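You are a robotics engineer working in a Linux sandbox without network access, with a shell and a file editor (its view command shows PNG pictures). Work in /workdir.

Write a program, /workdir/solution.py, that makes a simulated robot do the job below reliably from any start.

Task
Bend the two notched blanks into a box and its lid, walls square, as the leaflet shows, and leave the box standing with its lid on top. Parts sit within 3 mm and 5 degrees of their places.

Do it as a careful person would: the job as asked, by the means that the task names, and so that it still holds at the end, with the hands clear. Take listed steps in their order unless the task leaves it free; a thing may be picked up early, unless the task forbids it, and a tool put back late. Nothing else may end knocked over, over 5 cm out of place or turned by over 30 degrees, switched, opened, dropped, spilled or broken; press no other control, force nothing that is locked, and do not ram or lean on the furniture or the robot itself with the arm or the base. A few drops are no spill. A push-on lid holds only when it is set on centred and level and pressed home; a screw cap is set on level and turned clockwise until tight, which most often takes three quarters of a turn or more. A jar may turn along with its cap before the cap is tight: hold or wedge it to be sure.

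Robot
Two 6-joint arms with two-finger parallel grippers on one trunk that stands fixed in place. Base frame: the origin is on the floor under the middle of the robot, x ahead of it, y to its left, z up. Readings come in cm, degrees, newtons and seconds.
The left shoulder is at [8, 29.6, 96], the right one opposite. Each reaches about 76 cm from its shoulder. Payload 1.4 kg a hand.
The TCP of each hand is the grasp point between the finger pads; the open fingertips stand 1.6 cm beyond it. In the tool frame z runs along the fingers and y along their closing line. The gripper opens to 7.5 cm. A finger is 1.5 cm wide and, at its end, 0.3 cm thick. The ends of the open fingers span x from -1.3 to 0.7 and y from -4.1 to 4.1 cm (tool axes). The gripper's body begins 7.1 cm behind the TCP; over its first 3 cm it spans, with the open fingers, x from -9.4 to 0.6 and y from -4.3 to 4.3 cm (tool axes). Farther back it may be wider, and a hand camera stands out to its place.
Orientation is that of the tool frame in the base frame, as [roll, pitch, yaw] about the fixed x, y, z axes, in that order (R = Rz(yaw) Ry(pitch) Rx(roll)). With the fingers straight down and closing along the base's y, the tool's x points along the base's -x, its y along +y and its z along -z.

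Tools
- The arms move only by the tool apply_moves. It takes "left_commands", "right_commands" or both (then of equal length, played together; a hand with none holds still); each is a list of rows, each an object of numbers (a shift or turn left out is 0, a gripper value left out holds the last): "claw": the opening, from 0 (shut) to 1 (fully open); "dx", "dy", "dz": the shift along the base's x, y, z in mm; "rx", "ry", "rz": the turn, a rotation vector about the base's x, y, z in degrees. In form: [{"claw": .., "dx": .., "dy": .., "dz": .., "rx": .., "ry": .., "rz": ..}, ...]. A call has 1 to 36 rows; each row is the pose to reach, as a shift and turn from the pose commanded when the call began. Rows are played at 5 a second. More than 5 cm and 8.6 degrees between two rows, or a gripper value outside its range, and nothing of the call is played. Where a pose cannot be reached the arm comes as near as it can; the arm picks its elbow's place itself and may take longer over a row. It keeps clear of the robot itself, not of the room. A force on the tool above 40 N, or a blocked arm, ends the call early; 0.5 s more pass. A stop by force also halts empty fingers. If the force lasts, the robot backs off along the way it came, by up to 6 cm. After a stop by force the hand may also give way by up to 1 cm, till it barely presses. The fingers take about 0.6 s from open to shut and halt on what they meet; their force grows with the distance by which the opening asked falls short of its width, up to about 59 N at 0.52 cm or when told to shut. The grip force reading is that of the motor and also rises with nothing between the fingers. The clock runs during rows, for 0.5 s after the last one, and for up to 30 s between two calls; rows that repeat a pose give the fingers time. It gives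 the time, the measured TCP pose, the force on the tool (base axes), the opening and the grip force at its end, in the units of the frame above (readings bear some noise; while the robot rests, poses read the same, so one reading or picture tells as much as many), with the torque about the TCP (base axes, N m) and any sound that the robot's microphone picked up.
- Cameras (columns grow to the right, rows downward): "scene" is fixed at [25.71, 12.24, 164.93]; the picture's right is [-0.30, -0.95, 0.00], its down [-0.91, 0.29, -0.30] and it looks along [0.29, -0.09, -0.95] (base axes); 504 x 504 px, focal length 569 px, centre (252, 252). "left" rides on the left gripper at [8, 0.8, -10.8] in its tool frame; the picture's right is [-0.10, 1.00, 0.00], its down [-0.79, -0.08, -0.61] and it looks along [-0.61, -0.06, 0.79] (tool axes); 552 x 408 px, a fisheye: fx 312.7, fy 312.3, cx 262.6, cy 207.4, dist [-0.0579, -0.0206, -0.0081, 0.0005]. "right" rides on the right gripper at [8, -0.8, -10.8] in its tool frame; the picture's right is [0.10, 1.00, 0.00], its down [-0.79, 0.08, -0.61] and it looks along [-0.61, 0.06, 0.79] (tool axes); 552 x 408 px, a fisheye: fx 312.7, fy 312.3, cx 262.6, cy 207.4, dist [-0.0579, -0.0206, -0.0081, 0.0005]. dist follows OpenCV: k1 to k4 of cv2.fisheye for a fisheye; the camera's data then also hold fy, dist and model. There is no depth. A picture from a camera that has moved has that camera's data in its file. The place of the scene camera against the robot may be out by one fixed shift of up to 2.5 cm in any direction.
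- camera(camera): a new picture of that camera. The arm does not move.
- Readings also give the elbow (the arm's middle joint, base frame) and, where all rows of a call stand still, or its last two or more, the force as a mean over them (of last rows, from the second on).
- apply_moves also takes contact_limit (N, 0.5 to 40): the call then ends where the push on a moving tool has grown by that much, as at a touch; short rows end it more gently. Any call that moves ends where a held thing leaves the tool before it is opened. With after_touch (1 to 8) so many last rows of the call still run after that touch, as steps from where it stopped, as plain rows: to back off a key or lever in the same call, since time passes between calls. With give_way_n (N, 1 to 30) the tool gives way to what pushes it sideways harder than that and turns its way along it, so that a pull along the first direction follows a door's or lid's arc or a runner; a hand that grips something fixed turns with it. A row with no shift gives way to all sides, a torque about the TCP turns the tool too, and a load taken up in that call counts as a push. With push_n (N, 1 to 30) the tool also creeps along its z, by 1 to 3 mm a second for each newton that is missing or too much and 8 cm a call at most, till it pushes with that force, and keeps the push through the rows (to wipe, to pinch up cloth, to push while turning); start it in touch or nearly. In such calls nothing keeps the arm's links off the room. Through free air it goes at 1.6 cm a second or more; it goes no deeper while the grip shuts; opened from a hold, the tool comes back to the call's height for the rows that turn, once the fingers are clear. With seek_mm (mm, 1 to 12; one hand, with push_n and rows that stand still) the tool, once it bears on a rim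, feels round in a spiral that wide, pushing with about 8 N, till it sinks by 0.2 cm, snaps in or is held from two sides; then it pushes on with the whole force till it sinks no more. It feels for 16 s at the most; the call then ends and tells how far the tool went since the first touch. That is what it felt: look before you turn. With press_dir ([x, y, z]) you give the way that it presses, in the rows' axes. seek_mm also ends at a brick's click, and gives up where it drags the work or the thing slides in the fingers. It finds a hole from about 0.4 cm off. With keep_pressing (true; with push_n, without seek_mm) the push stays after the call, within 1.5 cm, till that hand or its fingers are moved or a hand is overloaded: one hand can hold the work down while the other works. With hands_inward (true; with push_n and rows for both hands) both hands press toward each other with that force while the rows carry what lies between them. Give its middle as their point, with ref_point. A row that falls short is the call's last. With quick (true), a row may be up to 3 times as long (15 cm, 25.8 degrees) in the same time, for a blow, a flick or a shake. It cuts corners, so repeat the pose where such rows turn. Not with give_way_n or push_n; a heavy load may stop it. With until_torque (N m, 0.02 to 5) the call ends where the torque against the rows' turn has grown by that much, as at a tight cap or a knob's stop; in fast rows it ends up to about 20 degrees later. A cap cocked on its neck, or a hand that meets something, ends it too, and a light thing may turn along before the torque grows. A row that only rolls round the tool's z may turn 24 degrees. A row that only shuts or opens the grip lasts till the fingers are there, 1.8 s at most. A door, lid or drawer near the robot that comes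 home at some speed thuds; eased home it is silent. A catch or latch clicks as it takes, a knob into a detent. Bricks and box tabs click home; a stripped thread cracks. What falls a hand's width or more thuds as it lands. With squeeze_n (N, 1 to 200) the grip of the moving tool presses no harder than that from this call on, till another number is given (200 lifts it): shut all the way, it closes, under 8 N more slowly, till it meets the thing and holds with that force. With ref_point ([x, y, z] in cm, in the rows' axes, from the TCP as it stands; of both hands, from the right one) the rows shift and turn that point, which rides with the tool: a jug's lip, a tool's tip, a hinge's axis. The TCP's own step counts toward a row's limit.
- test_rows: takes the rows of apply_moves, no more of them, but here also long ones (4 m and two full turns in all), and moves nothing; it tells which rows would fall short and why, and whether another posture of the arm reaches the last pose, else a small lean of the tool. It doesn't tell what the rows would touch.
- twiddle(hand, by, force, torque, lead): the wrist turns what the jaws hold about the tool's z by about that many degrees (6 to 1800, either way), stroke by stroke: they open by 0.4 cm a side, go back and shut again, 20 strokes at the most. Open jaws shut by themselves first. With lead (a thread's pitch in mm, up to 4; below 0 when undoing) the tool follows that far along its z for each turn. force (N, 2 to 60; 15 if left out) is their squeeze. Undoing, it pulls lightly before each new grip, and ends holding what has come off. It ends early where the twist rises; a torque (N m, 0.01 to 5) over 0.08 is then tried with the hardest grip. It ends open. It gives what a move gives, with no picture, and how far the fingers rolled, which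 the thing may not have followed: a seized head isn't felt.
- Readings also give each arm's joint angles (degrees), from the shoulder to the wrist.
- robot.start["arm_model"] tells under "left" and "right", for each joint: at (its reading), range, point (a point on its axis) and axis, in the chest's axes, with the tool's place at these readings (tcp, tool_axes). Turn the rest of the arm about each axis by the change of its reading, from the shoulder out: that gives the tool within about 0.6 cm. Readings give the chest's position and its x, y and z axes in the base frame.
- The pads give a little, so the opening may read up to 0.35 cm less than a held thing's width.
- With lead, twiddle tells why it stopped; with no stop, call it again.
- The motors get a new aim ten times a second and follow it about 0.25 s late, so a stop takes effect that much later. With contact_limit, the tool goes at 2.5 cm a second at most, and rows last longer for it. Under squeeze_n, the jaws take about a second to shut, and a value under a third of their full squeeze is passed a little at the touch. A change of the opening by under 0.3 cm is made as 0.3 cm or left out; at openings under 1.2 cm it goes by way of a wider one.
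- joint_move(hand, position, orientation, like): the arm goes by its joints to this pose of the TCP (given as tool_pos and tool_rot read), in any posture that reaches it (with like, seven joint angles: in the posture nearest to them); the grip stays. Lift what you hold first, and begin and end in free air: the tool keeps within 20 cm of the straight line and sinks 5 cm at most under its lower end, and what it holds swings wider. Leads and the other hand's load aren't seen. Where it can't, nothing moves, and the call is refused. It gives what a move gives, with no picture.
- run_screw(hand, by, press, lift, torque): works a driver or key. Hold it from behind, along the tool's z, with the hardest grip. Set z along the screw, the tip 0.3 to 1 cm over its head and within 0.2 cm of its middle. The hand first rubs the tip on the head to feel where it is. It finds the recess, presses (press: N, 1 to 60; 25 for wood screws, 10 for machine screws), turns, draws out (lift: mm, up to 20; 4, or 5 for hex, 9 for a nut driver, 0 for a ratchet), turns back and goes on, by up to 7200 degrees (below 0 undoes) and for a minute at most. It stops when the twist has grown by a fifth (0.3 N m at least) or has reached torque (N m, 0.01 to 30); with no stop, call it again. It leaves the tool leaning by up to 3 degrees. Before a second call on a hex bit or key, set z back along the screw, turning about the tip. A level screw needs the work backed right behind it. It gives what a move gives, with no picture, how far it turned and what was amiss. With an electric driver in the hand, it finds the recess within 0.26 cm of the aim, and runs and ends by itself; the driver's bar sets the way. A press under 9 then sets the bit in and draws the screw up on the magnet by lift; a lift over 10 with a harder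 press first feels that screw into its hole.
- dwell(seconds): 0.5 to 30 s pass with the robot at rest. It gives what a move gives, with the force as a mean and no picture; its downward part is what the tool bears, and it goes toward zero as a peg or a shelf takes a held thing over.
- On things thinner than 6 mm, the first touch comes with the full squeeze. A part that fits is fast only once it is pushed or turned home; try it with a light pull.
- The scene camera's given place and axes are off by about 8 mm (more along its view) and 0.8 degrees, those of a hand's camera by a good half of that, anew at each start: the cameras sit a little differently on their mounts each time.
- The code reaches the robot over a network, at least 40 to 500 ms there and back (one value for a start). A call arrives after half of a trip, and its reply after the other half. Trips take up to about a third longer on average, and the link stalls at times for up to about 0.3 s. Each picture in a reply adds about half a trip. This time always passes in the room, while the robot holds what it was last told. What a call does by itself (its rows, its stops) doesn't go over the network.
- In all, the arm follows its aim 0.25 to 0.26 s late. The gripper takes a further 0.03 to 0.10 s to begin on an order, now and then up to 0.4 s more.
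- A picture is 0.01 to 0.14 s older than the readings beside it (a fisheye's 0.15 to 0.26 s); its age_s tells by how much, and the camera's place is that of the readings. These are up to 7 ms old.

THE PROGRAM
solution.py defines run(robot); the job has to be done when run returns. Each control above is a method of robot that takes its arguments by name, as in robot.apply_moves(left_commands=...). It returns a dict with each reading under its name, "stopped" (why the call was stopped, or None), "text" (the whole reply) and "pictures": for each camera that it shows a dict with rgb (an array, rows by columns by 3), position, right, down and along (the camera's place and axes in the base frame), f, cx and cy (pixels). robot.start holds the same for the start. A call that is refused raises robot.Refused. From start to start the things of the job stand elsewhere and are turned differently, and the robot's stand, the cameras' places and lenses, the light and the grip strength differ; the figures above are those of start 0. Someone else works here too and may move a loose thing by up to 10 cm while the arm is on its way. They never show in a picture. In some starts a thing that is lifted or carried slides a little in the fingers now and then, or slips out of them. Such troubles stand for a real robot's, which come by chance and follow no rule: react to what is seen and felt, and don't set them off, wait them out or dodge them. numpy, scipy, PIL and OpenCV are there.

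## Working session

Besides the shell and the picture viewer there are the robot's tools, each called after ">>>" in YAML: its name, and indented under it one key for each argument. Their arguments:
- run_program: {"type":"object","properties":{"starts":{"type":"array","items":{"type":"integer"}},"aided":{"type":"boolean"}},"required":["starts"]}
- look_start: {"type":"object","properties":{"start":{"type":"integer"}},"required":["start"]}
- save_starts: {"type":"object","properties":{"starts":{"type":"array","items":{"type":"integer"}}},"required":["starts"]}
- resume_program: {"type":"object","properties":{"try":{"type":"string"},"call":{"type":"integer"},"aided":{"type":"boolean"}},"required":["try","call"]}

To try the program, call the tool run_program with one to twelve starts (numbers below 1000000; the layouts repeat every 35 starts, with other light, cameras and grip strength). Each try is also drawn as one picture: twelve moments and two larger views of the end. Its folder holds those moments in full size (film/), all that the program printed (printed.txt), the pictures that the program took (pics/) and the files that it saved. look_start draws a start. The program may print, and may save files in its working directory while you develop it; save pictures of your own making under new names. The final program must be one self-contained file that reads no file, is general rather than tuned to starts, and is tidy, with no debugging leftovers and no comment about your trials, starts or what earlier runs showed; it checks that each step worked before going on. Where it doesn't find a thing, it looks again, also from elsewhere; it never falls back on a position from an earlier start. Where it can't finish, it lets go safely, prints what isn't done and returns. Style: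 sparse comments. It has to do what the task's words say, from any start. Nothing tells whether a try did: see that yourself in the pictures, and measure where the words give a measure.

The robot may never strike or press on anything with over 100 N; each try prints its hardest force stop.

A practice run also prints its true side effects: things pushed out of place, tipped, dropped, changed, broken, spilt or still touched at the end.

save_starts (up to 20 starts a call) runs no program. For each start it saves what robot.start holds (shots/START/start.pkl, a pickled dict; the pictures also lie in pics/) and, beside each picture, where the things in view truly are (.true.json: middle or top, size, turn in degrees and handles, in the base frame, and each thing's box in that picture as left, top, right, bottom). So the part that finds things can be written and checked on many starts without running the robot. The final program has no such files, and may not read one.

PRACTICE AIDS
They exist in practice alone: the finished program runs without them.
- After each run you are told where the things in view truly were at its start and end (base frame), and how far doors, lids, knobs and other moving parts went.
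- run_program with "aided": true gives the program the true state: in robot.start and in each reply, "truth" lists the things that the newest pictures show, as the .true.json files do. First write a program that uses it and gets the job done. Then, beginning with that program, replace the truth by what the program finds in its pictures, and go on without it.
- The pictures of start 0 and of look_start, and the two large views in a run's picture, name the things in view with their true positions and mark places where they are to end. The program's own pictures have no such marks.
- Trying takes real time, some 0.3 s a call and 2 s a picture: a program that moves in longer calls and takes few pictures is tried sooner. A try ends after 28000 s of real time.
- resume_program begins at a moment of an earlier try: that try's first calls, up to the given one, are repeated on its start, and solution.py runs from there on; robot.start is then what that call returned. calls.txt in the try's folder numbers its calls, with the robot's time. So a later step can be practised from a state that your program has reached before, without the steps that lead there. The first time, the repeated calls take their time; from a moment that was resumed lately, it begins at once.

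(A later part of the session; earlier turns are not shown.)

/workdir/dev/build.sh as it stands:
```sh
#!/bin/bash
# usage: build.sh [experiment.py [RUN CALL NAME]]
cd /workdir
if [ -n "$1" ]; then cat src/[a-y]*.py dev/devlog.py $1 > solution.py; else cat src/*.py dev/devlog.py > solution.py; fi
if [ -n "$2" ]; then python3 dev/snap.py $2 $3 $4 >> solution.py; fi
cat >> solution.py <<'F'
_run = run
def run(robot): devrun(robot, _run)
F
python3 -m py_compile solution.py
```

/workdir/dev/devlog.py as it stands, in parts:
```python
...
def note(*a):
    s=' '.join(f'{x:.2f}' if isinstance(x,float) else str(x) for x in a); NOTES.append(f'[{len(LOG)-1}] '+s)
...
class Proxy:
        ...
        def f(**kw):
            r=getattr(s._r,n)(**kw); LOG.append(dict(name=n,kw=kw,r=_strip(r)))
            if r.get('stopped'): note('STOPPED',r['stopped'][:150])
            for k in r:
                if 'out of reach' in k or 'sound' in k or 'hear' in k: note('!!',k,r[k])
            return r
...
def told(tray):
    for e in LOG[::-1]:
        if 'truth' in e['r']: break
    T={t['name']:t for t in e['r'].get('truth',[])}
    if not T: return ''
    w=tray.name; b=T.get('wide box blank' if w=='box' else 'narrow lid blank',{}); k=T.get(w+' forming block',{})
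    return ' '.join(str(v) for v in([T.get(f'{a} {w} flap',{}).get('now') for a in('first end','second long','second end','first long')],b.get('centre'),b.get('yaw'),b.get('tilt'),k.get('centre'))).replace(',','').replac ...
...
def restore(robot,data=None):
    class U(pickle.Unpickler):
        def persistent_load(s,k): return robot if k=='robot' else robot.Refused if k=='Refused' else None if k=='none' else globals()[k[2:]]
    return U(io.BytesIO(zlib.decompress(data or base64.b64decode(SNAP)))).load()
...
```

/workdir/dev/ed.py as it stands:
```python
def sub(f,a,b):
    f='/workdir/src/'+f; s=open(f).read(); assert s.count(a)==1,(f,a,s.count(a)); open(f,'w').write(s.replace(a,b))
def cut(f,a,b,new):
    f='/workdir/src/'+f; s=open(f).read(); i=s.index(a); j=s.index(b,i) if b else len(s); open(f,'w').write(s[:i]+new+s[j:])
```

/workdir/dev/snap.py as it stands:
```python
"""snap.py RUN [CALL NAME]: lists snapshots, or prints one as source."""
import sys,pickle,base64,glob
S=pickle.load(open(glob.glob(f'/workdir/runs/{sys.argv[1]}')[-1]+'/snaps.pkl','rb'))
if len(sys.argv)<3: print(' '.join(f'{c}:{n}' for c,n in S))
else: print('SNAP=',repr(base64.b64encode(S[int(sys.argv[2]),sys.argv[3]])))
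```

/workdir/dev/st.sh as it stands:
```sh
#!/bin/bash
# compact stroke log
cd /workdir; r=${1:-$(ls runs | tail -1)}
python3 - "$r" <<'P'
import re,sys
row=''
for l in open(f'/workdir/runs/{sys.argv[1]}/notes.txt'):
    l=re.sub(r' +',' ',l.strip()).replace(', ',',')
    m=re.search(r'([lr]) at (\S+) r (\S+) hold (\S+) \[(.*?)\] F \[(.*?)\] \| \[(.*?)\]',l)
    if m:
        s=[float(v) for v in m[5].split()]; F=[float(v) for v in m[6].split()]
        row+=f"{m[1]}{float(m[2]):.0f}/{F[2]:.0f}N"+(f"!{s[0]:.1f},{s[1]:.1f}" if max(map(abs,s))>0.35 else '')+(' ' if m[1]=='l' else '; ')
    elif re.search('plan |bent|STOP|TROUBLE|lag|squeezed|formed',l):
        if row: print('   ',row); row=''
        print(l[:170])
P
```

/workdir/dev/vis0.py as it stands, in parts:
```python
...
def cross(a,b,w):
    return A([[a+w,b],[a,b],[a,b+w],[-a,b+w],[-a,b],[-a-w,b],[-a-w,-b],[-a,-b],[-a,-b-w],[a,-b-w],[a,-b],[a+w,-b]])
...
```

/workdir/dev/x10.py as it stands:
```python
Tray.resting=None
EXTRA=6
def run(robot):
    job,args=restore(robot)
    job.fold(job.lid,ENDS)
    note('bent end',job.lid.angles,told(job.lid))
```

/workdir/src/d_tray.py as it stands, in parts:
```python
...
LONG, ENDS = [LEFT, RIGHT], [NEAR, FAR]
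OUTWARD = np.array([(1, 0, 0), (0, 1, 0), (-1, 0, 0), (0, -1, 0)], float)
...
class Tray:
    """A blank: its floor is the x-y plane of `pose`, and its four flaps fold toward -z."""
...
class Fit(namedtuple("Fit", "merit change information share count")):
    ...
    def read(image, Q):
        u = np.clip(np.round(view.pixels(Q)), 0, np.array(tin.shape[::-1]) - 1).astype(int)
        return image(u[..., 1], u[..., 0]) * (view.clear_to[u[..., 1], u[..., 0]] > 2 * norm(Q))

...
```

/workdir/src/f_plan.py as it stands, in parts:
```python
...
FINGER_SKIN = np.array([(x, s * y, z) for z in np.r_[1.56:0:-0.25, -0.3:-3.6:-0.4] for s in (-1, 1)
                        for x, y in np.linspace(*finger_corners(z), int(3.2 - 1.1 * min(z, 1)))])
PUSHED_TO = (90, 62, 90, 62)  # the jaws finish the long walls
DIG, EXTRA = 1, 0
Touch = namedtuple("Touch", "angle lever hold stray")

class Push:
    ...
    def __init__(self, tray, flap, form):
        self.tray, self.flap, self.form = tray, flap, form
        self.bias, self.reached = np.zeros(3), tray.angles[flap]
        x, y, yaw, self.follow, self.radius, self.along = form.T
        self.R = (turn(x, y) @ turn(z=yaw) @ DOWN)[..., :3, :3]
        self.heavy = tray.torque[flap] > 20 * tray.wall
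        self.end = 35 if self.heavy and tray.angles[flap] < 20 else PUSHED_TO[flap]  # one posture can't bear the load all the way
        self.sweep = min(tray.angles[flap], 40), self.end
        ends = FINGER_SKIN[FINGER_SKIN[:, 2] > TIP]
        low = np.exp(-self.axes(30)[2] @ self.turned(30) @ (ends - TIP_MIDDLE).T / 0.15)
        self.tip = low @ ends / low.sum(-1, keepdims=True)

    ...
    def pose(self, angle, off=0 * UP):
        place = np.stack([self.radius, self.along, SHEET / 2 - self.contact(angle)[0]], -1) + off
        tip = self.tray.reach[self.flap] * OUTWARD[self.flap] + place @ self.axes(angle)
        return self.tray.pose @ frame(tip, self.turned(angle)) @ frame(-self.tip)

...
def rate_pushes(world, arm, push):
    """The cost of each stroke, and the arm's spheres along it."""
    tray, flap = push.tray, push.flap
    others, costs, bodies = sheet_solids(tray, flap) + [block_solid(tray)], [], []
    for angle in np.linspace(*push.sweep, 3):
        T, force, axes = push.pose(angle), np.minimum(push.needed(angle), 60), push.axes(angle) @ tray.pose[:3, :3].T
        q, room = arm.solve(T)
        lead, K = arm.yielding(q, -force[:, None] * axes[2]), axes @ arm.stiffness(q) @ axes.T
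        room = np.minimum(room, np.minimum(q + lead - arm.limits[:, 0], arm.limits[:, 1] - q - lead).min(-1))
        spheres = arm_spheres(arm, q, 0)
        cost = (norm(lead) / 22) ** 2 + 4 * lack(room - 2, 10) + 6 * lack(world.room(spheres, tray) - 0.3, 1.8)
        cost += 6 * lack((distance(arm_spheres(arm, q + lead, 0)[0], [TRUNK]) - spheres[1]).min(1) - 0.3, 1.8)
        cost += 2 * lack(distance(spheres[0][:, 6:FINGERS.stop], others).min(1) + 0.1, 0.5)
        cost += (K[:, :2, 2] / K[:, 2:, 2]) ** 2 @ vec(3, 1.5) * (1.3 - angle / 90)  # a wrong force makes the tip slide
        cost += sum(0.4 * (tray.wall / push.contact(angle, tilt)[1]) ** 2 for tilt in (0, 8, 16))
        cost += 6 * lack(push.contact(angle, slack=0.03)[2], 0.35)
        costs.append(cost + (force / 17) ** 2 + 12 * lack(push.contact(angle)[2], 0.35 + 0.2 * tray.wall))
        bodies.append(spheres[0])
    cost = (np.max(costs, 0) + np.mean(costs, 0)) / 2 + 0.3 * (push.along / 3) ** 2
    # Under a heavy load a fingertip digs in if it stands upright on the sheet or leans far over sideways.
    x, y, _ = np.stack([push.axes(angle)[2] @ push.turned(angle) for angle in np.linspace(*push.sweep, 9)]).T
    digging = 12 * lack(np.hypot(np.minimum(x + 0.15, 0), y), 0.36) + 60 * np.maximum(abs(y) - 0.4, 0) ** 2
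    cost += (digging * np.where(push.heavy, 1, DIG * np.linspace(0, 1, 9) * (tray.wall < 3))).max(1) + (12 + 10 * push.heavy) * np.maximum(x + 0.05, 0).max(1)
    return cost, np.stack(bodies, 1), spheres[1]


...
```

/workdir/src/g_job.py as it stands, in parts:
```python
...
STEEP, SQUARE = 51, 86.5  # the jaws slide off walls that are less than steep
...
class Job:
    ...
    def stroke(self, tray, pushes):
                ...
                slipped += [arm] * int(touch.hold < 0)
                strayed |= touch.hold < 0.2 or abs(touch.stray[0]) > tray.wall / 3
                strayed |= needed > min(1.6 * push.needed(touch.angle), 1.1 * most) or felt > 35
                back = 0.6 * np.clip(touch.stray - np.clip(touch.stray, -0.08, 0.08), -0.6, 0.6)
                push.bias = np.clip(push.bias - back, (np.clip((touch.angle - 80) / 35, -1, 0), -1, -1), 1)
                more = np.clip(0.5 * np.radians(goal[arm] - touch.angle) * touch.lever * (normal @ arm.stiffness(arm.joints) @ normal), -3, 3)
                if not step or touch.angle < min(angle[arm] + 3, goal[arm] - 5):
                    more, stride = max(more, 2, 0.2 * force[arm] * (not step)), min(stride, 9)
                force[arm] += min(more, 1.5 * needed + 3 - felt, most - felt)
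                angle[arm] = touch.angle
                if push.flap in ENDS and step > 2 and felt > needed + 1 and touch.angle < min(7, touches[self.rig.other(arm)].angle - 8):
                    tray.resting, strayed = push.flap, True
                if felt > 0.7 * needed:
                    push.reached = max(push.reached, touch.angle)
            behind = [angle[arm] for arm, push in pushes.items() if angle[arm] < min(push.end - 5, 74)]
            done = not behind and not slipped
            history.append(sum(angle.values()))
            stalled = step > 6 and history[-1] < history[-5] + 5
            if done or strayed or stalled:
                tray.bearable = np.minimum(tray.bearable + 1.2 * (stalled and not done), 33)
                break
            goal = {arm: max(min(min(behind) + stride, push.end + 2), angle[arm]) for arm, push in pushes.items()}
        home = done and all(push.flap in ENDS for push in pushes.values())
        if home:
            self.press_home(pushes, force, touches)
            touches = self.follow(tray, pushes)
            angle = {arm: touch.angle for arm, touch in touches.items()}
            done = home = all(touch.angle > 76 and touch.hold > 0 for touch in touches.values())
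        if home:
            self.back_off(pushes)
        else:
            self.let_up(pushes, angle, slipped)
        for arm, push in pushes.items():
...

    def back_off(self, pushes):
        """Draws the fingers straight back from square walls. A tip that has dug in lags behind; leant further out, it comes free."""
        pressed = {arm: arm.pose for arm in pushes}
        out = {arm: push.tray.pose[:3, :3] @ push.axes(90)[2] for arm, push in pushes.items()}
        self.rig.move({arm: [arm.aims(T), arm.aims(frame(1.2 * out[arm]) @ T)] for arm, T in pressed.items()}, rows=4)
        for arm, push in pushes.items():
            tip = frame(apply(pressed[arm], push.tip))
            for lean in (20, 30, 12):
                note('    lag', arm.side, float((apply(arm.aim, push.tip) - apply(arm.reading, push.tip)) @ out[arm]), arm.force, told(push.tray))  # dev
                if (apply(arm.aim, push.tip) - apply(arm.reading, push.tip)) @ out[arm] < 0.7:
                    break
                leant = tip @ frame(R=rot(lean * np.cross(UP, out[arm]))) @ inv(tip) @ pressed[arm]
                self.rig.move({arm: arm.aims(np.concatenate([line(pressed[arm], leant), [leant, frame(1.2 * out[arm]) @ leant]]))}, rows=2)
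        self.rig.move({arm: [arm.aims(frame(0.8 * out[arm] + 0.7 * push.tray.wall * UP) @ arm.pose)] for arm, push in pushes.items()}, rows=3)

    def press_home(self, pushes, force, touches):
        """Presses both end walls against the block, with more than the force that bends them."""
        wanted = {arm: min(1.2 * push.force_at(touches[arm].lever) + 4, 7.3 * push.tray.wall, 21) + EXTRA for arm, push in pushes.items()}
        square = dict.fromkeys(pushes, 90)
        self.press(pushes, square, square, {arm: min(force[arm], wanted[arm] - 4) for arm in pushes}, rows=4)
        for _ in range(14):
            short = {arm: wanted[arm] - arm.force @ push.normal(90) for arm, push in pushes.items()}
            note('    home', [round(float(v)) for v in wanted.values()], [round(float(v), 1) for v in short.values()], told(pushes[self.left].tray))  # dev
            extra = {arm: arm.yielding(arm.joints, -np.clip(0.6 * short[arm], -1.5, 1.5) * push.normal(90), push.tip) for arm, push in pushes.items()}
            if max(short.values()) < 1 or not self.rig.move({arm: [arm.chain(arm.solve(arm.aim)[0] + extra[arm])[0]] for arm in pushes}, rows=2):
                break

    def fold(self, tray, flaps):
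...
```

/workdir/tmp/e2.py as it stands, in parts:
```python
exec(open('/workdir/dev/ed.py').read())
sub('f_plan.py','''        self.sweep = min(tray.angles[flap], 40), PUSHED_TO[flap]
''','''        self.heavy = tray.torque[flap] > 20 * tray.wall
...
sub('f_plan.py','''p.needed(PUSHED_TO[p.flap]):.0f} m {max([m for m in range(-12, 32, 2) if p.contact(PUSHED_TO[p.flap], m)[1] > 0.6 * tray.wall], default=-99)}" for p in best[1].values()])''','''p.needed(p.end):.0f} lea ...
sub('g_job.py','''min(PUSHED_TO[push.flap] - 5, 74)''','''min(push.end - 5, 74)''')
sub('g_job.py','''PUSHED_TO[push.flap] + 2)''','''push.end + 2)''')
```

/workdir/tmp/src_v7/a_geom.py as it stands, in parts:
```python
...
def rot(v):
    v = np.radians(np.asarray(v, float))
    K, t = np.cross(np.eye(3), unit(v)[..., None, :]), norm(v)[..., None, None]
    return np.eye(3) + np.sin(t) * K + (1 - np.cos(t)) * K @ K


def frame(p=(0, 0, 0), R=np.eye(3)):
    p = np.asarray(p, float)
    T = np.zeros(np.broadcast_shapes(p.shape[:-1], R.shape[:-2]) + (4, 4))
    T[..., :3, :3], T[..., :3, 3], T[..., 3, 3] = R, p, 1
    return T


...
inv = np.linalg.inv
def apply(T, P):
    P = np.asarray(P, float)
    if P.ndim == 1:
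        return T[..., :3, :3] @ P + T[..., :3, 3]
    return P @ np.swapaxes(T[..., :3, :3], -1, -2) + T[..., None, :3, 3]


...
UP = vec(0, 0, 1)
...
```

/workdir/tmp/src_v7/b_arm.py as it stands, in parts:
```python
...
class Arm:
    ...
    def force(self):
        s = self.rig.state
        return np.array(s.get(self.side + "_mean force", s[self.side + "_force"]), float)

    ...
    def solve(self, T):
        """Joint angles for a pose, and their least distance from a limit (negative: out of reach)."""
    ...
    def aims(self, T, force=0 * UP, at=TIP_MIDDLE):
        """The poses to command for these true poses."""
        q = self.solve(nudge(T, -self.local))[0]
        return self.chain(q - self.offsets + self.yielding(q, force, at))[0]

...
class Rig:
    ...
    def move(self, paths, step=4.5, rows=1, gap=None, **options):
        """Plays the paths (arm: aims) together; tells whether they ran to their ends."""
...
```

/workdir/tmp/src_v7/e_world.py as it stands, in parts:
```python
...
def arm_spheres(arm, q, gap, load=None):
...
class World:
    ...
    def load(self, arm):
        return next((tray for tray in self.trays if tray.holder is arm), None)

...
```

>>> resume_program:
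  try: "054_start17"
  call: 287
  aided: true

```text
start 17: the program ran to its end; ended at 561 s after 66 calls; force stops 0; side effects: none; picture: runs/061_start17/film.png
truly, at the start (base frame, cm): 
truly, at the end (base frame, cm): wide box blank middle [35.4, 8.1, 80.5], turned -28.0 degrees; narrow lid blank middle [32.8, -12.0, 79.1], turned -75.0 degrees; second long lid flap middle [35.6, -11.2, 78.0], turned to 89.4 degrees (shut 0.0, open 90.0); lid forming block middle [32.7, -12.0, 77.5], turned -75.0 degrees; second long box flap middle [36.7, 10.4, 78.6], turned to 90.8 degrees (shut 0.0, open 90.0); first long lid flap middle [29.9, -12.8, 78.0], turned to 89.3 degrees (shut 0.0, open 90.0); second end lid flap middle [30.9, -5.0, 78.0], turned to 90.4 degrees (shut 0.0, open 90.0); first end lid flap middle [34.6, -18.9, 78.0], turned to 92.5 degrees (shut 0.0, open 90.0); second end box flap middle [29.3, 11.4, 78.7], turned to 90.1 degrees (shut 0.0, open 90.0); box forming block middle [35.4, 8.1, 78.2], turned -28.0 degrees; first long box flap middle [34.1, 5.7, 78.7], turned to 90.9 degrees (shut 0.0, open 90.0); small tapping hammer middle [38.6, -27.6, 76.9], turned -170.0 degrees; tin box leaflet middle [63.4, 0.4, 99.0], turned -87.0 degrees; timber baulk middle [63.2, -7.6, 80.5], turned 93.0 degrees; lid middle [58.7, -39.5, 91.2], turned 97.0 degrees; yellow plastic can middle [69.9, -38.2, 91.1], turned 97.0 degrees
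truly, parts that move: first long box flap turns from 0 (shut) to 90 (open) degrees: 90.9 at the start, 90.9 to 90.9 on the way, 90.9 at the end; second long box flap turns from 0 (shut) to 90 (open) degrees: 90.8 at the start, 90.8 to 90.8 on the way, 90.8 at the end; second end box flap turns from 0 (shut) to 90 (open) degrees: 90.1 at the start, 90.1 to 90.1 on the way, 90.1 at the end; second long lid flap turns from 0 (shut) to 90 (open) degrees: 0 at the start, 0 to 89.4 on the way, 89.4 at the end; second end lid flap turns from 0 (shut) to 90 (open) degrees: 0 at the start, 0 to 90.4 on the way, 90.4 at the end; first long lid flap turns from 0 (shut) to 90 (open) degrees: 0 at the start, 0 to 89.3 on the way, 89.3 at the end; first end lid flap turns from 0 (shut) to 90 (open) degrees: 0 at the start, 0 to 92.9 on the way, 92.5 at the end
```

```bash
cd /workdir; dev/st.sh; grep "home \[" runs/$(ls runs | tail -1)/notes.txt | cut -c1-100 | tail -3; python3 dev/snap.py 053_start12;  python3 dev/snap.py 044_start4; python3 dev/snap.py 044_start18
```

```text
[0] plan lid [7.1 3.9 3.1] 2 [36.5,-2.3,127.9,0.3,1.7,1.6] N 11/13 lead [5,11] 0 [-13.3,-16.0,2.4,0.4,1.6,1.6] N 12/12 lead [4,8]
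    l-3/10N r0/9N; l5/11N r6/13N; l19/9N r12/13N; l26/10N r22/13N; l35/11N r35/13N; l43/11N r52/10N!0.5,0.3; l50/14N r52/10N; l59/14N r67/10N; l72/16N!-0.4,0.3 r71/11N; l89/16N r86/9N; l89/24N r93/24N; 
[54] lag left -0.12 [ 0.27 -1.29 -0.76] [92.5 89.4 90.4 89.3] [32.8 -12.0 79.1] -75.0 180 [32.7 -12.0 77.5]
[54] lag right 0.06 [-2.38 0.35 0.67] [92.5 89.4 90.4 89.3] [32.8 -12.0 79.1] -75.0 180 [32.7 -12.0 77.5]
[55] bent True [92.5 89.4 90.4 89.3] [32.8 -12.0 79.1] -75.0 180 [32.7 -12.0 77.5] [88. 88. 88. 88.] [ 0.45 -0.31] [0.02 0.07]
[66] bent end [88.5 88.27 88.59 87.8 ] [92.5 89.4 90.4 89.3] [32.8 -12.0 79.1] -75.0 180 [32.7 -12.0 77.5]
[49]     home [22, 22] [-0.7, 1.6] [92.8 89.4 90.4 89.3] [32.8 -12.0 79.0] -75.0 180 [32.7 -12.0 77.
[50]     home [22, 22] [1.7, 1.9] [92.8 89.4 90.4 89.3] [32.8 -12.0 79.0] -75.0 180 [32.7 -12.0 77.5
[51]     home [22, 22] [-2.6, -1.6] [92.9 89.4 90.4 89.3] [32.8 -12.0 79.0] -75.0 180 [32.7 -12.0 77
0:form 0:fold 5:stroke 32:survey 40:fold 46:stroke 64:survey 72:fold 78:stroke 120:survey 128:fold 134:stroke 147:survey 155:fold 161:stroke 176:survey 184:fold 190:stroke 212:survey 220:squeeze 236:slew 254:fold 263:stroke 298:press_home 307:survey
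0:work 8:survey 16:form 16:fold 26:stroke 51:survey 65:stroke 90:squeeze 112:slew 133:fold 142:stroke 174:press_home 182:survey 190:slew 213:form 213:fold 222:stroke 265:squeeze 272:work 272:survey 280:form 280:squeeze 297:survey 305:squeeze 324:slew 347:fold 352:stroke 389:press_home 397:survey 405:slew 424:assemble 424:orient 424:turn_over 424:pick 461:set_down 476:orient 476:cover 476:pick 525:survey 264:let_up
0:work 6:survey 14:form 14:fold 24:stroke 53:squeeze 74:slew 90:fold 95:stroke 126:press_home 136:survey 144:slew 161:form 161:fold 170:stroke 213:squeeze 232:slew 253:fold 258:stroke 313:press_home 321:survey 335:stroke 346:press_home 355:survey 363:slew 384:assemble 384:orient 384:turn_over 384:pick 420:set_down 434:orient 434:cover 434:pick 479:survey
```

```bash
cd /workdir; dev/build.sh dev/x10.py 044_start18 253 fold
```

```text
(no output)
```

>>> resume_program:
  try: "044_start18"
  call: 253
  aided: true

```text
start 18: the program ran to its end; ended at 447 s after 33 calls; force stops 0; side effects: none; picture: runs/062_start18/film.png
truly, at the start (base frame, cm): wide box blank middle [41.4, 14.6, 80.4], turned -21.0 degrees; narrow lid blank middle [47.5, -0.8, 79.0], turned -19.0 degrees; small tapping hammer middle [43.6, -27.7, 76.9], turned -170.0 degrees; second end box flap middle [33.2, 17.8, 80.4], turned to 0.0 degrees (shut 0.0, open 90.0); lid middle [61.7, -40.7, 91.2], turned 92.0 degrees; second long box flap middle [43.0, 18.8, 80.4], turned to 0.0 degrees (shut 0.0, open 90.0); square steel offcut middle [42.9, -54.0, 76.3], turned 160.0 degrees; first long box flap middle [39.7, 10.4, 80.4], turned to 0.0 degrees (shut 0.0, open 90.0); first long lid flap middle [46.2, -4.6, 79.0], turned to 0.0 degrees (shut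 0.0, open 90.0); square steel offcut middle [36.6, -54.7, 76.2], turned 174.0 degrees; box forming block middle [41.4, 14.6, 78.2], turned -21.0 degrees; square steel offcut middle [39.7, -56.1, 76.2], turned 148.0 degrees; square steel offcut middle [44.7, -55.8, 76.2], turned 137.0 degrees; square steel offcut middle [36.3, -57.2, 76.1], turned 104.0 degrees; square steel offcut middle [41.5, -58.5, 76.0], turned 111.0 degrees; first end box flap middle [49.6, 11.4, 80.4], turned to 0.0 degrees (shut 0.0, open 90.0)
truly, at the end (base frame, cm): 
truly, parts that move: second end box flap turns from 0 (shut) to 90 (open) degrees: 0 at the start, 0 to 91.1 on the way, 90.8 at the end; second long box flap turns from 0 (shut) to 90 (open) degrees: 0 at the start, 0 to 90.1 on the way, 90.1 at the end; first long box flap turns from 0 (shut) to 90 (open) degrees: 0 at the start, 0 to 91.7 on the way, 91.6 at the end; first long lid flap turns from 0 (shut) to 90 (open) degrees: 0 at the start, 0 to 89.7 on the way, 89.7 at the end; first end box flap turns from 0 (shut) to 90 (open) degrees: 0 at the start, 0 to 90.6 on the way, 90.5 at the end; second end lid flap turns from 0 (shut) to 90 (open) degrees: 0 at the start, 0 to 12.6 on the way, 12.6 at the end; second long lid flap turns from 0 (shut) to 90 (open) degrees: 0 at the start, 0 to 90 on the way, 90 at the end; first end lid flap turns from 0 (shut) to 90 (open) degrees: 0 at the start, 0 to 17 on the way, 17 at the end
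```

```bash
cd /workdir; dev/st.sh; dev/build.sh dev/x10.py 044_start4 347 fold
```

```text
[0] plan lid [4.3 4. 3.3] 2 [44.9,5.3,132.9,0.4,1.7,-0.8] N 11/12 lead [6,9] 0 [35.7,8.1,51.1,0.3,1.7,-0.8] N 11/12 lead [7,7]
    l-1/7N r-2/5N; l-2/10N r3/11N; l-7/2N!1.4,-2.0 
[23] bent False [ 0. 89. 0. 87.] [-0.36 0.46] [0. 0.44]
[33] bent end [18.28 89.48 12.44 87.68]
```

>>> resume_program:
  try: "044_start4"
  call: 347
  aided: true

```text
start 4: the program ran to its end; ended at 728 s after 49 calls; force stops 0; side effects: none; picture: runs/063_start4/film.png
truly, at the start (base frame, cm): 
truly, at the end (base frame, cm): wide box blank middle [51.0, 15.9, 80.5], turned 13.0 degrees; narrow lid blank middle [49.8, -2.4, 79.0], turned 66.0 degrees; second end box flap middle [44.3, 14.3, 78.7], turned to 90.4 degrees (shut 0.0, open 90.0); second end lid flap middle [46.7, -9.4, 78.0], turned to 67.6 degrees (shut 0.0, open 90.0); second long box flap middle [50.4, 18.5, 78.7], turned to 88.9 degrees (shut 0.0, open 90.0); second long lid flap middle [47.1, -1.2, 78.0], turned to 88.5 degrees (shut 0.0, open 90.0); box forming block middle [51.1, 16.0, 78.2], turned 13.0 degrees; first long box flap middle [51.7, 13.3, 78.8], turned to 92.8 degrees (shut 0.0, open 90.0); lid forming block middle [49.8, -2.5, 77.5], turned 66.0 degrees; first end lid flap middle [52.8, 4.2, 77.9], turned to 89.3 degrees (shut 0.0, open 90.0); small tapping hammer middle [53.6, -22.6, 76.9], turned -170.0 degrees; timber baulk middle [76.6, -7.0, 80.5], turned 89.0 degrees; tin box leaflet middle [77.3, 1.0, 99.0], turned -91.0 degrees; lid middle [70.1, -38.5, 91.2], turned 93.0 degrees; square steel offcut middle [46.6, -49.7, 76.2], turned 174.0 degrees; square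 steel offcut middle [52.9, -49.0, 76.3], turned 160.0 degrees
truly, parts that move: first end box flap turns from 0 (shut) to 90 (open) degrees: 35 at the start, 35 to 91.1 on the way, 90.8 at the end; second end box flap turns from 0 (shut) to 90 (open) degrees: 35.2 at the start, 35.2 to 90.5 on the way, 90.4 at the end; second long lid flap turns from 0 (shut) to 90 (open) degrees: 0 at the start, 0 to 88.5 on the way, 88.5 at the end; second end lid flap turns from 0 (shut) to 90 (open) degrees: 0 at the start, 0 to 67.6 on the way, 67.6 at the end; second long box flap turns from 0 (shut) to 90 (open) degrees: 88.7 at the start, 88.7 to 88.9 on the way, 88.9 at the end; first long box flap turns from 0 (shut) to 90 (open) degrees: 92.7 at the start, 92.5 to 92.8 on the way, 92.8 at the end; first long lid flap turns from 0 (shut) to 90 (open) degrees: 0 at the start, 0 to 90.5 on the way, 90.4 at the end; first end lid flap turns from 0 (shut) to 90 (open) degrees: 0 at the start, 0 to 89.3 on the way, 89.3 at the end
```

```bash
cd /workdir; dev/st.sh
```

```text
[0] plan lid [5.2 4.2 4.3] 0 [-9.7,-8.6,8.4,0.3,1.5,-0.8] N 13/13 lead [4,9] 2 [-34.2,-12.7,-132.1,0.3,1.7,-0.8] N 11/13 lead [8,8]
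    l-5/12N r-3/6N; l-1/14N r1/12N; l11/14N r12/12N; l20/14N r22/11N; l38/14N r35/13N; l56/10N!0.5,0.6 r53/13N; l57/12N r64/11N; l74/11N r64/12N!-0.2,-0.4; l88/9N r59/18N!-0.9,-1.1; 
[39] bent False [89.3 88.5 67.6 90.4] [49.8 -2.4 79.0] 66.0 180 [49.8 -2.5 77.5] [88. 87. 59. 90.] [ 0. -0.33] [0.4 0.5]
[49] bent end [86.76 86.79 64.96 89.77] [89.3 88.5 67.6 90.4] [49.8 -2.4 79.0] 66.0 180 [49.8 -2.5 77.5]
```

```bash
cd /workdir; python3 - <<'E'
import pickle,glob,numpy as np
for r,cc,hh in (('050_start17',715,'l'),('044_start12',278,'r'),('044_start17',352,'l'),('044_start18',258,'r'),('044_start18',258,'l'),('054_start17',81,'l')):
    for run,c,name,k,h,o in pickle.load(open(f'/workdir/tmp/pen_{r}.pkl','rb')):
        if c==cc and h==hh: print(run,h,' '.join('%d:%.0fN,%.1f(%.1f,%.1f)'%(v[2],v[0],v[1],v[3],v[4]) for v in o[-10:]))
E
grep -E "^\[(7[1-6][0-9])\] +l at" runs/050_start17/notes.txt | sed -E 's/ +/ /g' | cut -c1-70;  grep -E "^\[(2[89][0-9]|3[0-2][0-9])\] +r at" runs/044_start12/notes.txt | sed -E 's/ +/ /g' | cut -c1-130 | tail -9
```

```text
050_start17 l 21:15N,-0.3(-0.3,0.2) 28:14N,-0.5(-0.3,0.3) 35:14N,-0.8(-0.3,0.4) 51:13N,-0.9(-0.4,0.6) 53:10N,-0.9(-0.4,0.5) 57:12N,-0.8(-0.4,0.6) 64:15N,-0.9(-0.4,0.7) 69:14N,-1.1(-0.4,0.7) 77:21N,-0.0(-0.4,0.7) 79:17N,1.3(-0.4,0.7)
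044_start12 r 17:12N,-1.9(-0.3,0.1) 30:13N,-1.4(-0.3,-0.1) 38:14N,-0.8(-0.3,-0.2) 40:13N,-0.3(-0.3,-0.2) 50:13N,0.3(-0.3,-0.3) 51:11N,0.4(-0.3,-0.3) 51:13N,0.2(-0.3,-0.3) 58:13N,1.4(-0.3,-0.3) 65:17N,2.2(-0.3,-0.3) 64:16N,8.5(-0.3,-0.2)
044_start17 l 2:9N,0.8(0.1,0.0) 10:9N,0.6(0.1,-0.0) 17:9N,1.2(0.1,-0.1) 27:10N,1.3(0.1,-0.1) 36:10N,1.6(0.1,-0.2) 44:11N,2.0(0.1,-0.3) 46:15N,2.2(0.1,-0.3) 57:16N,1.8(0.1,-0.3) 76:18N,3.1(0.1,-0.5) 90:22N,3.8(0.1,-0.5)
044_start18 r 63:11N,-0.5(-0.4,-0.5) 63:11N,-1.1(-0.4,-0.5) 63:11N,-0.9(-0.4,-0.5) 63:12N,-0.6(-0.4,-0.5) 65:9N,-0.8(-0.4,-0.6) 65:8N,-0.7(-0.4,-0.5) 65:12N,-0.3(-0.4,-0.5) 73:12N,0.0(-0.4,-0.6) 74:14N,0.6(-0.4,-0.5) 74:17N,-0.4(-0.4,-0.5)
044_start18 l 38:14N,-0.4(-0.5,0.1) 39:14N,1.1(-0.5,0.2) 42:13N,0.9(-0.5,0.2) 43:15N,1.2(-0.5,0.2) 46:17N,0.9(-0.5,0.2) 56:17N,0.6(-0.5,0.3) 85:16N,-0.6(-0.4,0.7) 90:12N,-0.7(-0.4,0.6) 93:11N,-1.7(-0.4,0.6) 93:15N,-1.9(-0.4,0.6)
054_start17 l 12:10N,-0.4(-0.2,0.1) 20:10N,-0.6(-0.2,0.1) 30:10N,-0.9(-0.2,0.3) 43:10N,-0.7(-0.2,0.4) 50:10N,-0.7(-0.3,0.5) 56:9N,-0.6(-0.3,0.6) 66:9N,-0.6(-0.3,0.7) 74:11N,-0.6(-0.3,0.7) 92:14N,-1.6(-0.3,0.8) 92:21N,-0.7(-0.3,0.8)
[725] l at 1.58 r 1.86 hold 0.39 [0.2 0. ] F [ 2. -1. 11.] | [31. 88. 
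[728] l at 10.35 r 1.86 hold 0.42 [0.2 0.1] F [ 0. 0. 16.] | [38. 88. 
[731] l at 20.94 r 1.85 hold 0.45 [0.2 0.1] F [-0. 0. 15.] | [37. 88. 
[734] l at 27.44 r 1.87 hold 0.45 [0.2 0.1] F [ 3. -1. 14.] | [41. 88.
[737] l at 32.39 r 1.86 hold 0.47 [0.2 0. ] F [ 4. -1. 14.] | [43. 88.
[740] l at 48.76 r 1.85 hold 0.52 [0.2 0. ] F [ 1. 1. 13.] | [43. 88. 
[743] l at 50.27 r 1.84 hold 0.53 [0.2 0. ] F [ 5. 1. 10.] | [51. 88. 
[746] l at 54.50 r 1.80 hold 0.58 [0.1 0. ] F [ 6. 2. 12.] | [49. 88. 
[749] l at 60.76 r 1.56 hold 1.03 [-0.1 0. ] F [ 5. -0. 15.] | [66. 88
[752] l at 64.90 r 1.22 hold 1.36 [-0.5 -0. ] F [ 6. 1. 14.] | [72. 88
[755] l at 76.98 r 1.21 hold 1.42 [-0.5 0. ] F [-1. -1. 21.] | [81. 88
[764] l at 84.91 r 1.34 hold 1.55 [-0.4 0.2] F [-1. -2. 17.] | [90. 88
[298] r at 25.07 r 1.46 hold 0.79 [-0.1 0.2] F [ 0. -0. 13.] | [26.8 88.7 30.4 89.5] [47.4 -8.8 79.0] 70.0 180 [47.4 -8.9 77.5]
[301] r at 35.01 r 1.43 hold 0.84 [-0.1 0.1] F [ 1. 0. 14.] | [28.3 88.7 38.4 89.5] [47.4 -8.8 79.0] 71.0 180 [47.4 -8.9 77.5]
[304] r at 39.44 r 1.44 hold 0.85 [-0.1 0.1] F [ 0. 0. 13.] | [48.3 88.7 40.8 89.5] [47.4 -8.9 79.0] 71.0 180 [47.4 -8.9 77.5]
[307] r at 52.23 r 1.46 hold 0.86 [-0.1 0. ] F [-1. 1. 13.] | [50.6 88.7 50.9 89.5] [47.4 -8.9 79.0] 70.0 180 [47.4 -8.9 77.5]
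[310] r at 52.89 r 1.46 hold 0.87 [-0.1 -0. ] F [-0. 0. 11.] | [52.8 88.7 51.3 89.5] [47.4 -8.9 79.0] 70.0 180 [47.4 -8.9 77.5]
[313] r at 52.35 r 1.45 hold 0.87 [-0.1 0. ] F [ 0. 1. 13.] | [70.7 88.7 51.4 89.5] [47.4 -8.9 79.0] 71.0 180 [47.4 -8.9 77.5]
[316] r at 63.17 r 1.56 hold 0.79 [ 0. -0.1] F [-0. 1. 13.] | [83.4 88.7 58.1 89.5] [47.4 -8.9 79.4] 70.0 177 [47.4 -8.9 77.5]
[319] r at 77.67 r 1.01 hold 1.37 [-0.5 -0.8] F [-3. 0. 17.] | [91.4 88.7 65.0 89.5] [47.4 -8.9 79.7] 70.0 175 [47.4 -8.9 77.5]
[325] r at 101.99 r 1.30 hold 1.56 [-0.3 -0.6] F [-7. -2. 16.] | [92.9 88.7 64.7 89.5] [47.2 -9.5 82.1] 70.0 155 [47.4 -8.9 77.5]
```

```bash
cd /workdir; python3 - <<'E'
exec(open('/workdir/dev/ed.py').read())
cut('f_plan.py','        self.heavy = tray','        ends = FINGER_SKIN','''        low, now = tray.wall < 3, min(tray.angles[flap], PUSHED_TO[flap])
        staged = low and min(now, tray.angles[flap - 2]) < HALFWAY[flap] - 15
        self.end = HALFWAY[flap] if staged else PUSHED_TO[flap]
        self.sweep = min(now, PUSHED_TO[flap] - 15), max(now, self.end)
        self.heavy = low and (flap in LONG or not staged)
''')
sub('f_plan.py','''DIG, EXTRA = 1, 0
''','''HALFWAY = (72, 35, 72, 35)  # a low wall takes much force, which no one posture of the hand bears all the way
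EXTRA = 0
''')
sub('f_plan.py','(digging * np.where(push.heavy, 1, DIG * np.linspace(0, 1, 9) * (tray.wall < 3))).max(1) +','digging.max(1) * push.heavy +')
sub('g_job.py','home = done and all(push.flap in ENDS for push in pushes.values())','home = done and all(push.end == 90 for push in pushes.values())')
sub('g_job.py','''        if home:
            self.back_off(pushes)''','''        if not slipped and all(push.flap in ENDS and angle[arm] > 60 for arm, push in pushes.items()):
            self.back_off(pushes)''')
sub('g_job.py','most - felt)\n','most - felt, most + 4 - force[arm])\n')
cut('g_job.py','    def back_off(','    def press_home(','''    def back_off(self, pushes):
        """Draws the fingers straight back from steep walls. A tip that has dug in lags behind; leant further out, it comes free."""
        pressed = {arm: arm.pose for arm in pushes}
        out = {arm: push.tray.pose[:3, :3] @ OUTWARD[push.flap] for arm, push in pushes.items()}
        self.rig.move({arm: [arm.aims(T), arm.aims(frame(1.2 * out[arm]) @ T)] for arm, T in pressed.items()}, rows=4)
        for arm, push in pushes.items():
            note('    lag', arm.side, float((apply(arm.aim, push.tip) - apply(arm.reading, push.tip)) @ out[arm]), arm.force, told(push.tray))  # dev
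            if (apply(arm.aim, push.tip) - apply(arm.reading, push.tip)) @ out[arm] > 0.8:
                tip = frame(apply(pressed[arm], push.tip))
                leans = tip @ frame(R=rot(np.outer(range(0, 25, 3), np.cross(UP, out[arm])))) @ inv(tip) @ pressed[arm]
                room = self.world.room(arm_spheres(arm, arm.solve(leans)[0], 0), push.tray)
                leans = leans[room >= min(room[0], 0.5)]
                self.rig.move({arm: arm.aims(np.r_[leans, frame(np.outer((0, 1.2), out[arm])) @ leans[-1]])}, rows=2)
        self.rig.move({arm: [arm.aims(frame(0.8 * out[arm] + 0.7 * push.tray.wall * UP) @ arm.pose)] for arm, push in pushes.items()}, rows=3)

''')
E
cat > dev/x10.py <<'E'
Tray.resting=None
EXTRA=5
def run(robot):
    job,args=restore(robot)
    for k in range(4):
        if job.lid.angles[ENDS].min()<SQUARE: job.fold(job.lid,ENDS)
    note('bent end',job.lid.angles,told(job.lid))
E
dev/build.sh dev/x10.py 044_start4 347 fold
```

```text
(no output)
```

>>> resume_program:
  try: "044_start4"
  call: 347
  aided: true

```text
start 4: the program ran to its end; ended at 824 s after 99 calls; force stops 0; side effects: none; picture: runs/064_start4/film.png
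truly, at the start (base frame, cm): 
truly, at the end (base frame, cm): wide box blank middle [51.1, 15.9, 80.5], turned 13.0 degrees; narrow lid blank middle [49.8, -2.4, 79.2], turned 66.0 degrees; second end box flap middle [44.3, 14.3, 78.7], turned to 90.4 degrees (shut 0.0, open 90.0); second end lid flap middle [46.9, -9.0, 77.9], turned to 89.5 degrees (shut 0.0, open 90.0); second long box flap middle [50.5, 18.5, 78.6], turned to 88.9 degrees (shut 0.0, open 90.0); second long lid flap middle [47.1, -1.2, 78.1], turned to 88.5 degrees (shut 0.0, open 90.0); box forming block middle [51.1, 16.0, 78.2], turned 13.0 degrees; first long box flap middle [51.7, 13.3, 78.7], turned to 92.3 degrees (shut 0.0, open 90.0); lid forming block middle [49.8, -2.5, 77.5], turned 66.0 degrees; first end lid flap middle [52.7, 4.1, 78.3], turned to 93.3 degrees (shut 0.0, open 90.0); small tapping hammer middle [53.6, -22.6, 76.9], turned -170.0 degrees; timber baulk middle [76.6, -7.0, 80.5], turned 89.0 degrees; tin box leaflet middle [77.3, 1.0, 99.0], turned -91.0 degrees; lid middle [70.1, -38.5, 91.2], turned 93.0 degrees; square steel offcut middle [46.6, -49.7, 76.2], turned 174.0 degrees; square steel offcut middle [52.9, -49.0, 76.3], turned 160.0 degrees
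truly, parts that move: first long lid flap turns from 0 (shut) to 90 (open) degrees: 90.5 at the start, 90.4 to 90.5 on the way, 90.4 at the end; second long lid flap turns from 0 (shut) to 90 (open) degrees: 88.5 at the start, 88.5 to 88.5 on the way, 88.5 at the end; second end lid flap turns from 0 (shut) to 90 (open) degrees: 0 at the start, 0 to 89.8 on the way, 89.5 at the end; first end lid flap turns from 0 (shut) to 90 (open) degrees: 0 at the start, 0 to 93.3 on the way, 93.3 at the end; first long box flap turns from 0 (shut) to 90 (open) degrees: 92.8 at the start, 92.3 to 92.8 on the way, 92.3 at the end; second end box flap turns from 0 (shut) to 90 (open) degrees: 90.4 at the start, 90.4 to 90.4 on the way, 90.4 at the end; second long box flap turns from 0 (shut) to 90 (open) degrees: 88.9 at the start, 88.9 to 88.9 on the way, 88.9 at the end; first end box flap turns from 0 (shut) to 90 (open) degrees: 90.8 at the start, 90.7 to 90.8 on the way, 90.7 at the end
```

```bash
cd /workdir; dev/st.sh; dev/build.sh dev/x10.py 044_start18 253 fold
```

```text
[0] plan lid [3.5 2.9 3.2] 0 [-14.9,-10.3,-48.6,0.3,1.7,1.6] N 12/12 lead [2,8] 2 [-5.1,9.3,-89.9,0.8,1.7,1.6] N 12/12 lead [3,4]
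    l-1/9N r-0/11N; l8/12N r12/11N; l23/11N r19/11N; l33/11N r38/10N; l40/12N r47/10N; l47/12N r51/10N; l59/12N r55/11N; l71/11N r64/12N; l73/10N r76/15N; 
[40] lag left 0.03 [-4.28 0.53 0.69] [76.8 88.5 69.5 90.4] [49.8 -2.4 79.0] 66.0 180 [49.8 -2.5 77.5]
[40] lag right -0.08 [ 1.34 0.38 -1.55] [76.8 88.5 69.5 90.4] [49.8 -2.4 79.0] 66.0 180 [49.8 -2.5 77.5]
[41] bent True [76.8 88.5 69.5 90.4] [49.8 -2.4 79.0] 66.0 180 [49.8 -2.5 77.5] [73. 87. 76. 90.] [-0.01 0.1 ] [0.16 0.06]
[51] plan lid [4.4 3.9 9.7] 0 [-11.1,-49.9,-3.7,0.7,1.9,-0.8] N 10/10 lead [7,7] 2 [-32.5,-28.4,-135.7,0.1,1.8,-0.8] N 11/12 lead [5,7]
    l76/6N r67/8N; l76/9N r67/13N!-0.4,-0.5; l77/9N r68/15N!-0.4,-0.5; l77/9N r76/14N; l93/19N r91/22N!0.2,0.4; 
[88] lag left -0.02 [-1.9 0.26 0.45] [93.3 88.5 89.5 90.4] [49.8 -2.4 79.2] 66.0 179 [49.8 -2.5 77.5]
[88] lag right -0.07 [ 1.11 1. -1.8 ] [93.3 88.5 89.5 90.4] [49.8 -2.4 79.2] 66.0 179 [49.8 -2.5 77.5]
[89] bent True [93.3 88.5 89.5 90.4] [49.8 -2.4 79.2] 66.0 179 [49.8 -2.5 77.5] [88. 87. 88. 90.] [-0.09 0. ] [0.47 0.7 ]
[99] bent end [90.26 87.5 86.6 89.22] [93.3 88.5 89.5 -] [49.8 -2.4 79.2] 66.0 179 [49.8 -2.5 77.5]
```

>>> resume_program:
  try: "044_start18"
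  call: 253
  aided: true

```text
start 18: the program ran to its end; ended at 565 s after 117 calls; force stops 0; side effects: none; picture: runs/065_start18/film.png
truly, at the start (base frame, cm): wide box blank middle [41.4, 14.6, 80.4], turned -21.0 degrees; narrow lid blank middle [47.5, -0.8, 79.0], turned -19.0 degrees; small tapping hammer middle [43.6, -27.7, 76.9], turned -170.0 degrees; second end box flap middle [33.2, 17.8, 80.4], turned to 0.0 degrees (shut 0.0, open 90.0); lid middle [61.7, -40.7, 91.2], turned 92.0 degrees; second long box flap middle [43.0, 18.8, 80.4], turned to 0.0 degrees (shut 0.0, open 90.0); square steel offcut middle [42.9, -54.0, 76.3], turned 160.0 degrees; first long box flap middle [39.7, 10.4, 80.4], turned to 0.0 degrees (shut 0.0, open 90.0); first long lid flap middle [46.2, -4.6, 79.0], turned to 0.0 degrees (shut 0.0, open 90.0); square steel offcut middle [36.6, -54.7, 76.2], turned 174.0 degrees; box forming block middle [41.4, 14.6, 78.2], turned -21.0 degrees; square steel offcut middle [39.7, -56.1, 76.2], turned 148.0 degrees; square steel offcut middle [44.7, -55.8, 76.2], turned 137.0 degrees; square steel offcut middle [36.3, -57.2, 76.1], turned 104.0 degrees; square steel offcut middle [41.5, -58.5, 76.0], turned 111.0 degrees; first end box flap middle [49.6, 11.4, 80.4], turned to 0.0 degrees (shut 0.0, open 90.0)
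truly, at the end (base frame, cm): wide box blank middle [41.4, 16.2, 80.5], turned -28.0 degrees; narrow lid blank middle [45.0, -5.6, 79.1], turned -74.0 degrees; second end box flap middle [35.3, 19.4, 78.7], turned to 90.8 degrees (shut 0.0, open 90.0); second long box flap middle [42.7, 18.6, 78.7], turned to 90.1 degrees (shut 0.0, open 90.0); first long box flap middle [40.2, 13.8, 78.7], turned to 91.6 degrees (shut 0.0, open 90.0); box forming block middle [41.5, 16.2, 78.2], turned -28.0 degrees; first long lid flap middle [42.1, -6.4, 78.0], turned to 89.7 degrees (shut 0.0, open 90.0); lid forming block middle [45.0, -5.5, 77.5], turned -74.0 degrees; second long lid flap middle [47.8, -4.8, 78.0], turned to 89.9 degrees (shut 0.0, open 90.0); second end lid flap middle [43.0, 1.4, 78.0], turned to 90.2 degrees (shut 0.0, open 90.0); small tapping hammer middle [43.6, -27.7, 76.9], turned -170.0 degrees; tin box leaflet middle [69.7, -1.3, 99.0], turned -92.0 degrees; timber baulk middle [68.8, -9.3, 80.5], turned 88.0 degrees; lid middle [61.7, -40.7, 91.2], turned 92.0 degrees
truly, parts that move: second end box flap turns from 0 (shut) to 90 (open) degrees: 0 at the start, 0 to 90.8 on the way, 90.8 at the end; second long box flap turns from 0 (shut) to 90 (open) degrees: 0 at the start, 0 to 90.1 on the way, 90.1 at the end; first long box flap turns from 0 (shut) to 90 (open) degrees: 0 at the start, 0 to 91.6 on the way, 91.6 at the end; first long lid flap turns from 0 (shut) to 90 (open) degrees: 0 at the start, 0 to 89.7 on the way, 89.7 at the end; first end box flap turns from 0 (shut) to 90 (open) degrees: 0 at the start, 0 to 90.5 on the way, 90.5 at the end; second long lid flap turns from 0 (shut) to 90 (open) degrees: 90 at the start, 89.9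 to 90 on the way, 89.9 at the end; second end lid flap turns from 0 (shut) to 90 (open) degrees: 0 at the start, 0 to 90.2 on the way, 90.2 at the end; first end lid flap turns from 0 (shut) to 90 (open) degrees: 0 at the start, 0 to 93 on the way, 92.7 at the end
```

```bash
cd /workdir; dev/st.sh
```

```text
[0] plan lid [3.4 3.4 3.7] 2 [19.7,-16.3,89.6,0.3,1.7,0.0] N 11/12 lead [4,7] 0 [20.5,-25.2,73.0,0.8,1.7,0.0] N 12/12 lead [4,7]
    l-3/4N r-1/8N; l8/10N r8/12N; l23/10N r20/12N; l29/10N r28/12N; l37/11N r37/12N; l46/12N r52/12N; l54/13N r61/12N; l58/13N r67/12N; l62/14N r70/11N; l64/15N r71/11N; l67/14N r71/11N; l71/15N r72/11N; 
[51] lag left 0.06 [ 1.38 -1.2 -0.78] [73.1 90.0 66.4 89.7] [45.0 -5.5 79.0] -74.0 180 [45.0 -5.5 77.5]
[51] lag right -0.07 [-2.54 0.13 0.61] [73.1 90.0 66.4 89.7] [45.0 -5.5 79.0] -74.0 180 [45.0 -5.5 77.5]
[52] bent True [73.1 90.0 66.4 89.7] [45.0 -5.5 79.0] -74.0 180 [45.0 -5.5 77.5] [72. 89. 71. 89.] [-0. 0.05] [-0.03 0. ]
[62] plan lid [3.9 3.7 7.7] 2 [43.6,26.0,116.6,0.7,2.0,-1.6] N 11/10 lead [8,8] 0 [-6.0,-45.0,-0.6,0.7,1.8,-1.6] N 11/11 lead [7,7]
    l64/5N!-0.5,0.3 r71/6N; l64/10N!-0.4,0.4 r71/9N; l65/13N!-0.5,0.2 r72/10N; l77/13N!-0.4,0.5 r72/9N; l81/13N!-0.4,0.6 r77/10N; l91/21N!-0.4,0.5 r93/22N; 
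[105] lag left -0.16 [ 0.64 -0.72 -1.81] [92.7 89.9 90.2 89.7] [45.0 -5.6 79.1] -74.0 180 [45.0 -5.5 77.5]
[105] lag right -0.19 [-2.24 0.01 0.15] [92.7 89.9 90.2 89.7] [45.0 -5.6 79.1] -74.0 180 [45.0 -5.5 77.5]
[106] bent True [92.7 89.9 90.2 89.7] [45.0 -5.6 79.1] -74.0 180 [45.0 -5.5 77.5] [88. 89. 88. 89.] [ 1. -0.98] [0.01 0.03]
[117] bent end [90.33 89.01 89.69 88.64] [92.7 89.9 90.2 89.7] [45.0 -5.6 79.1] -74.0 180 [45.0 -5.5 77.5]
```

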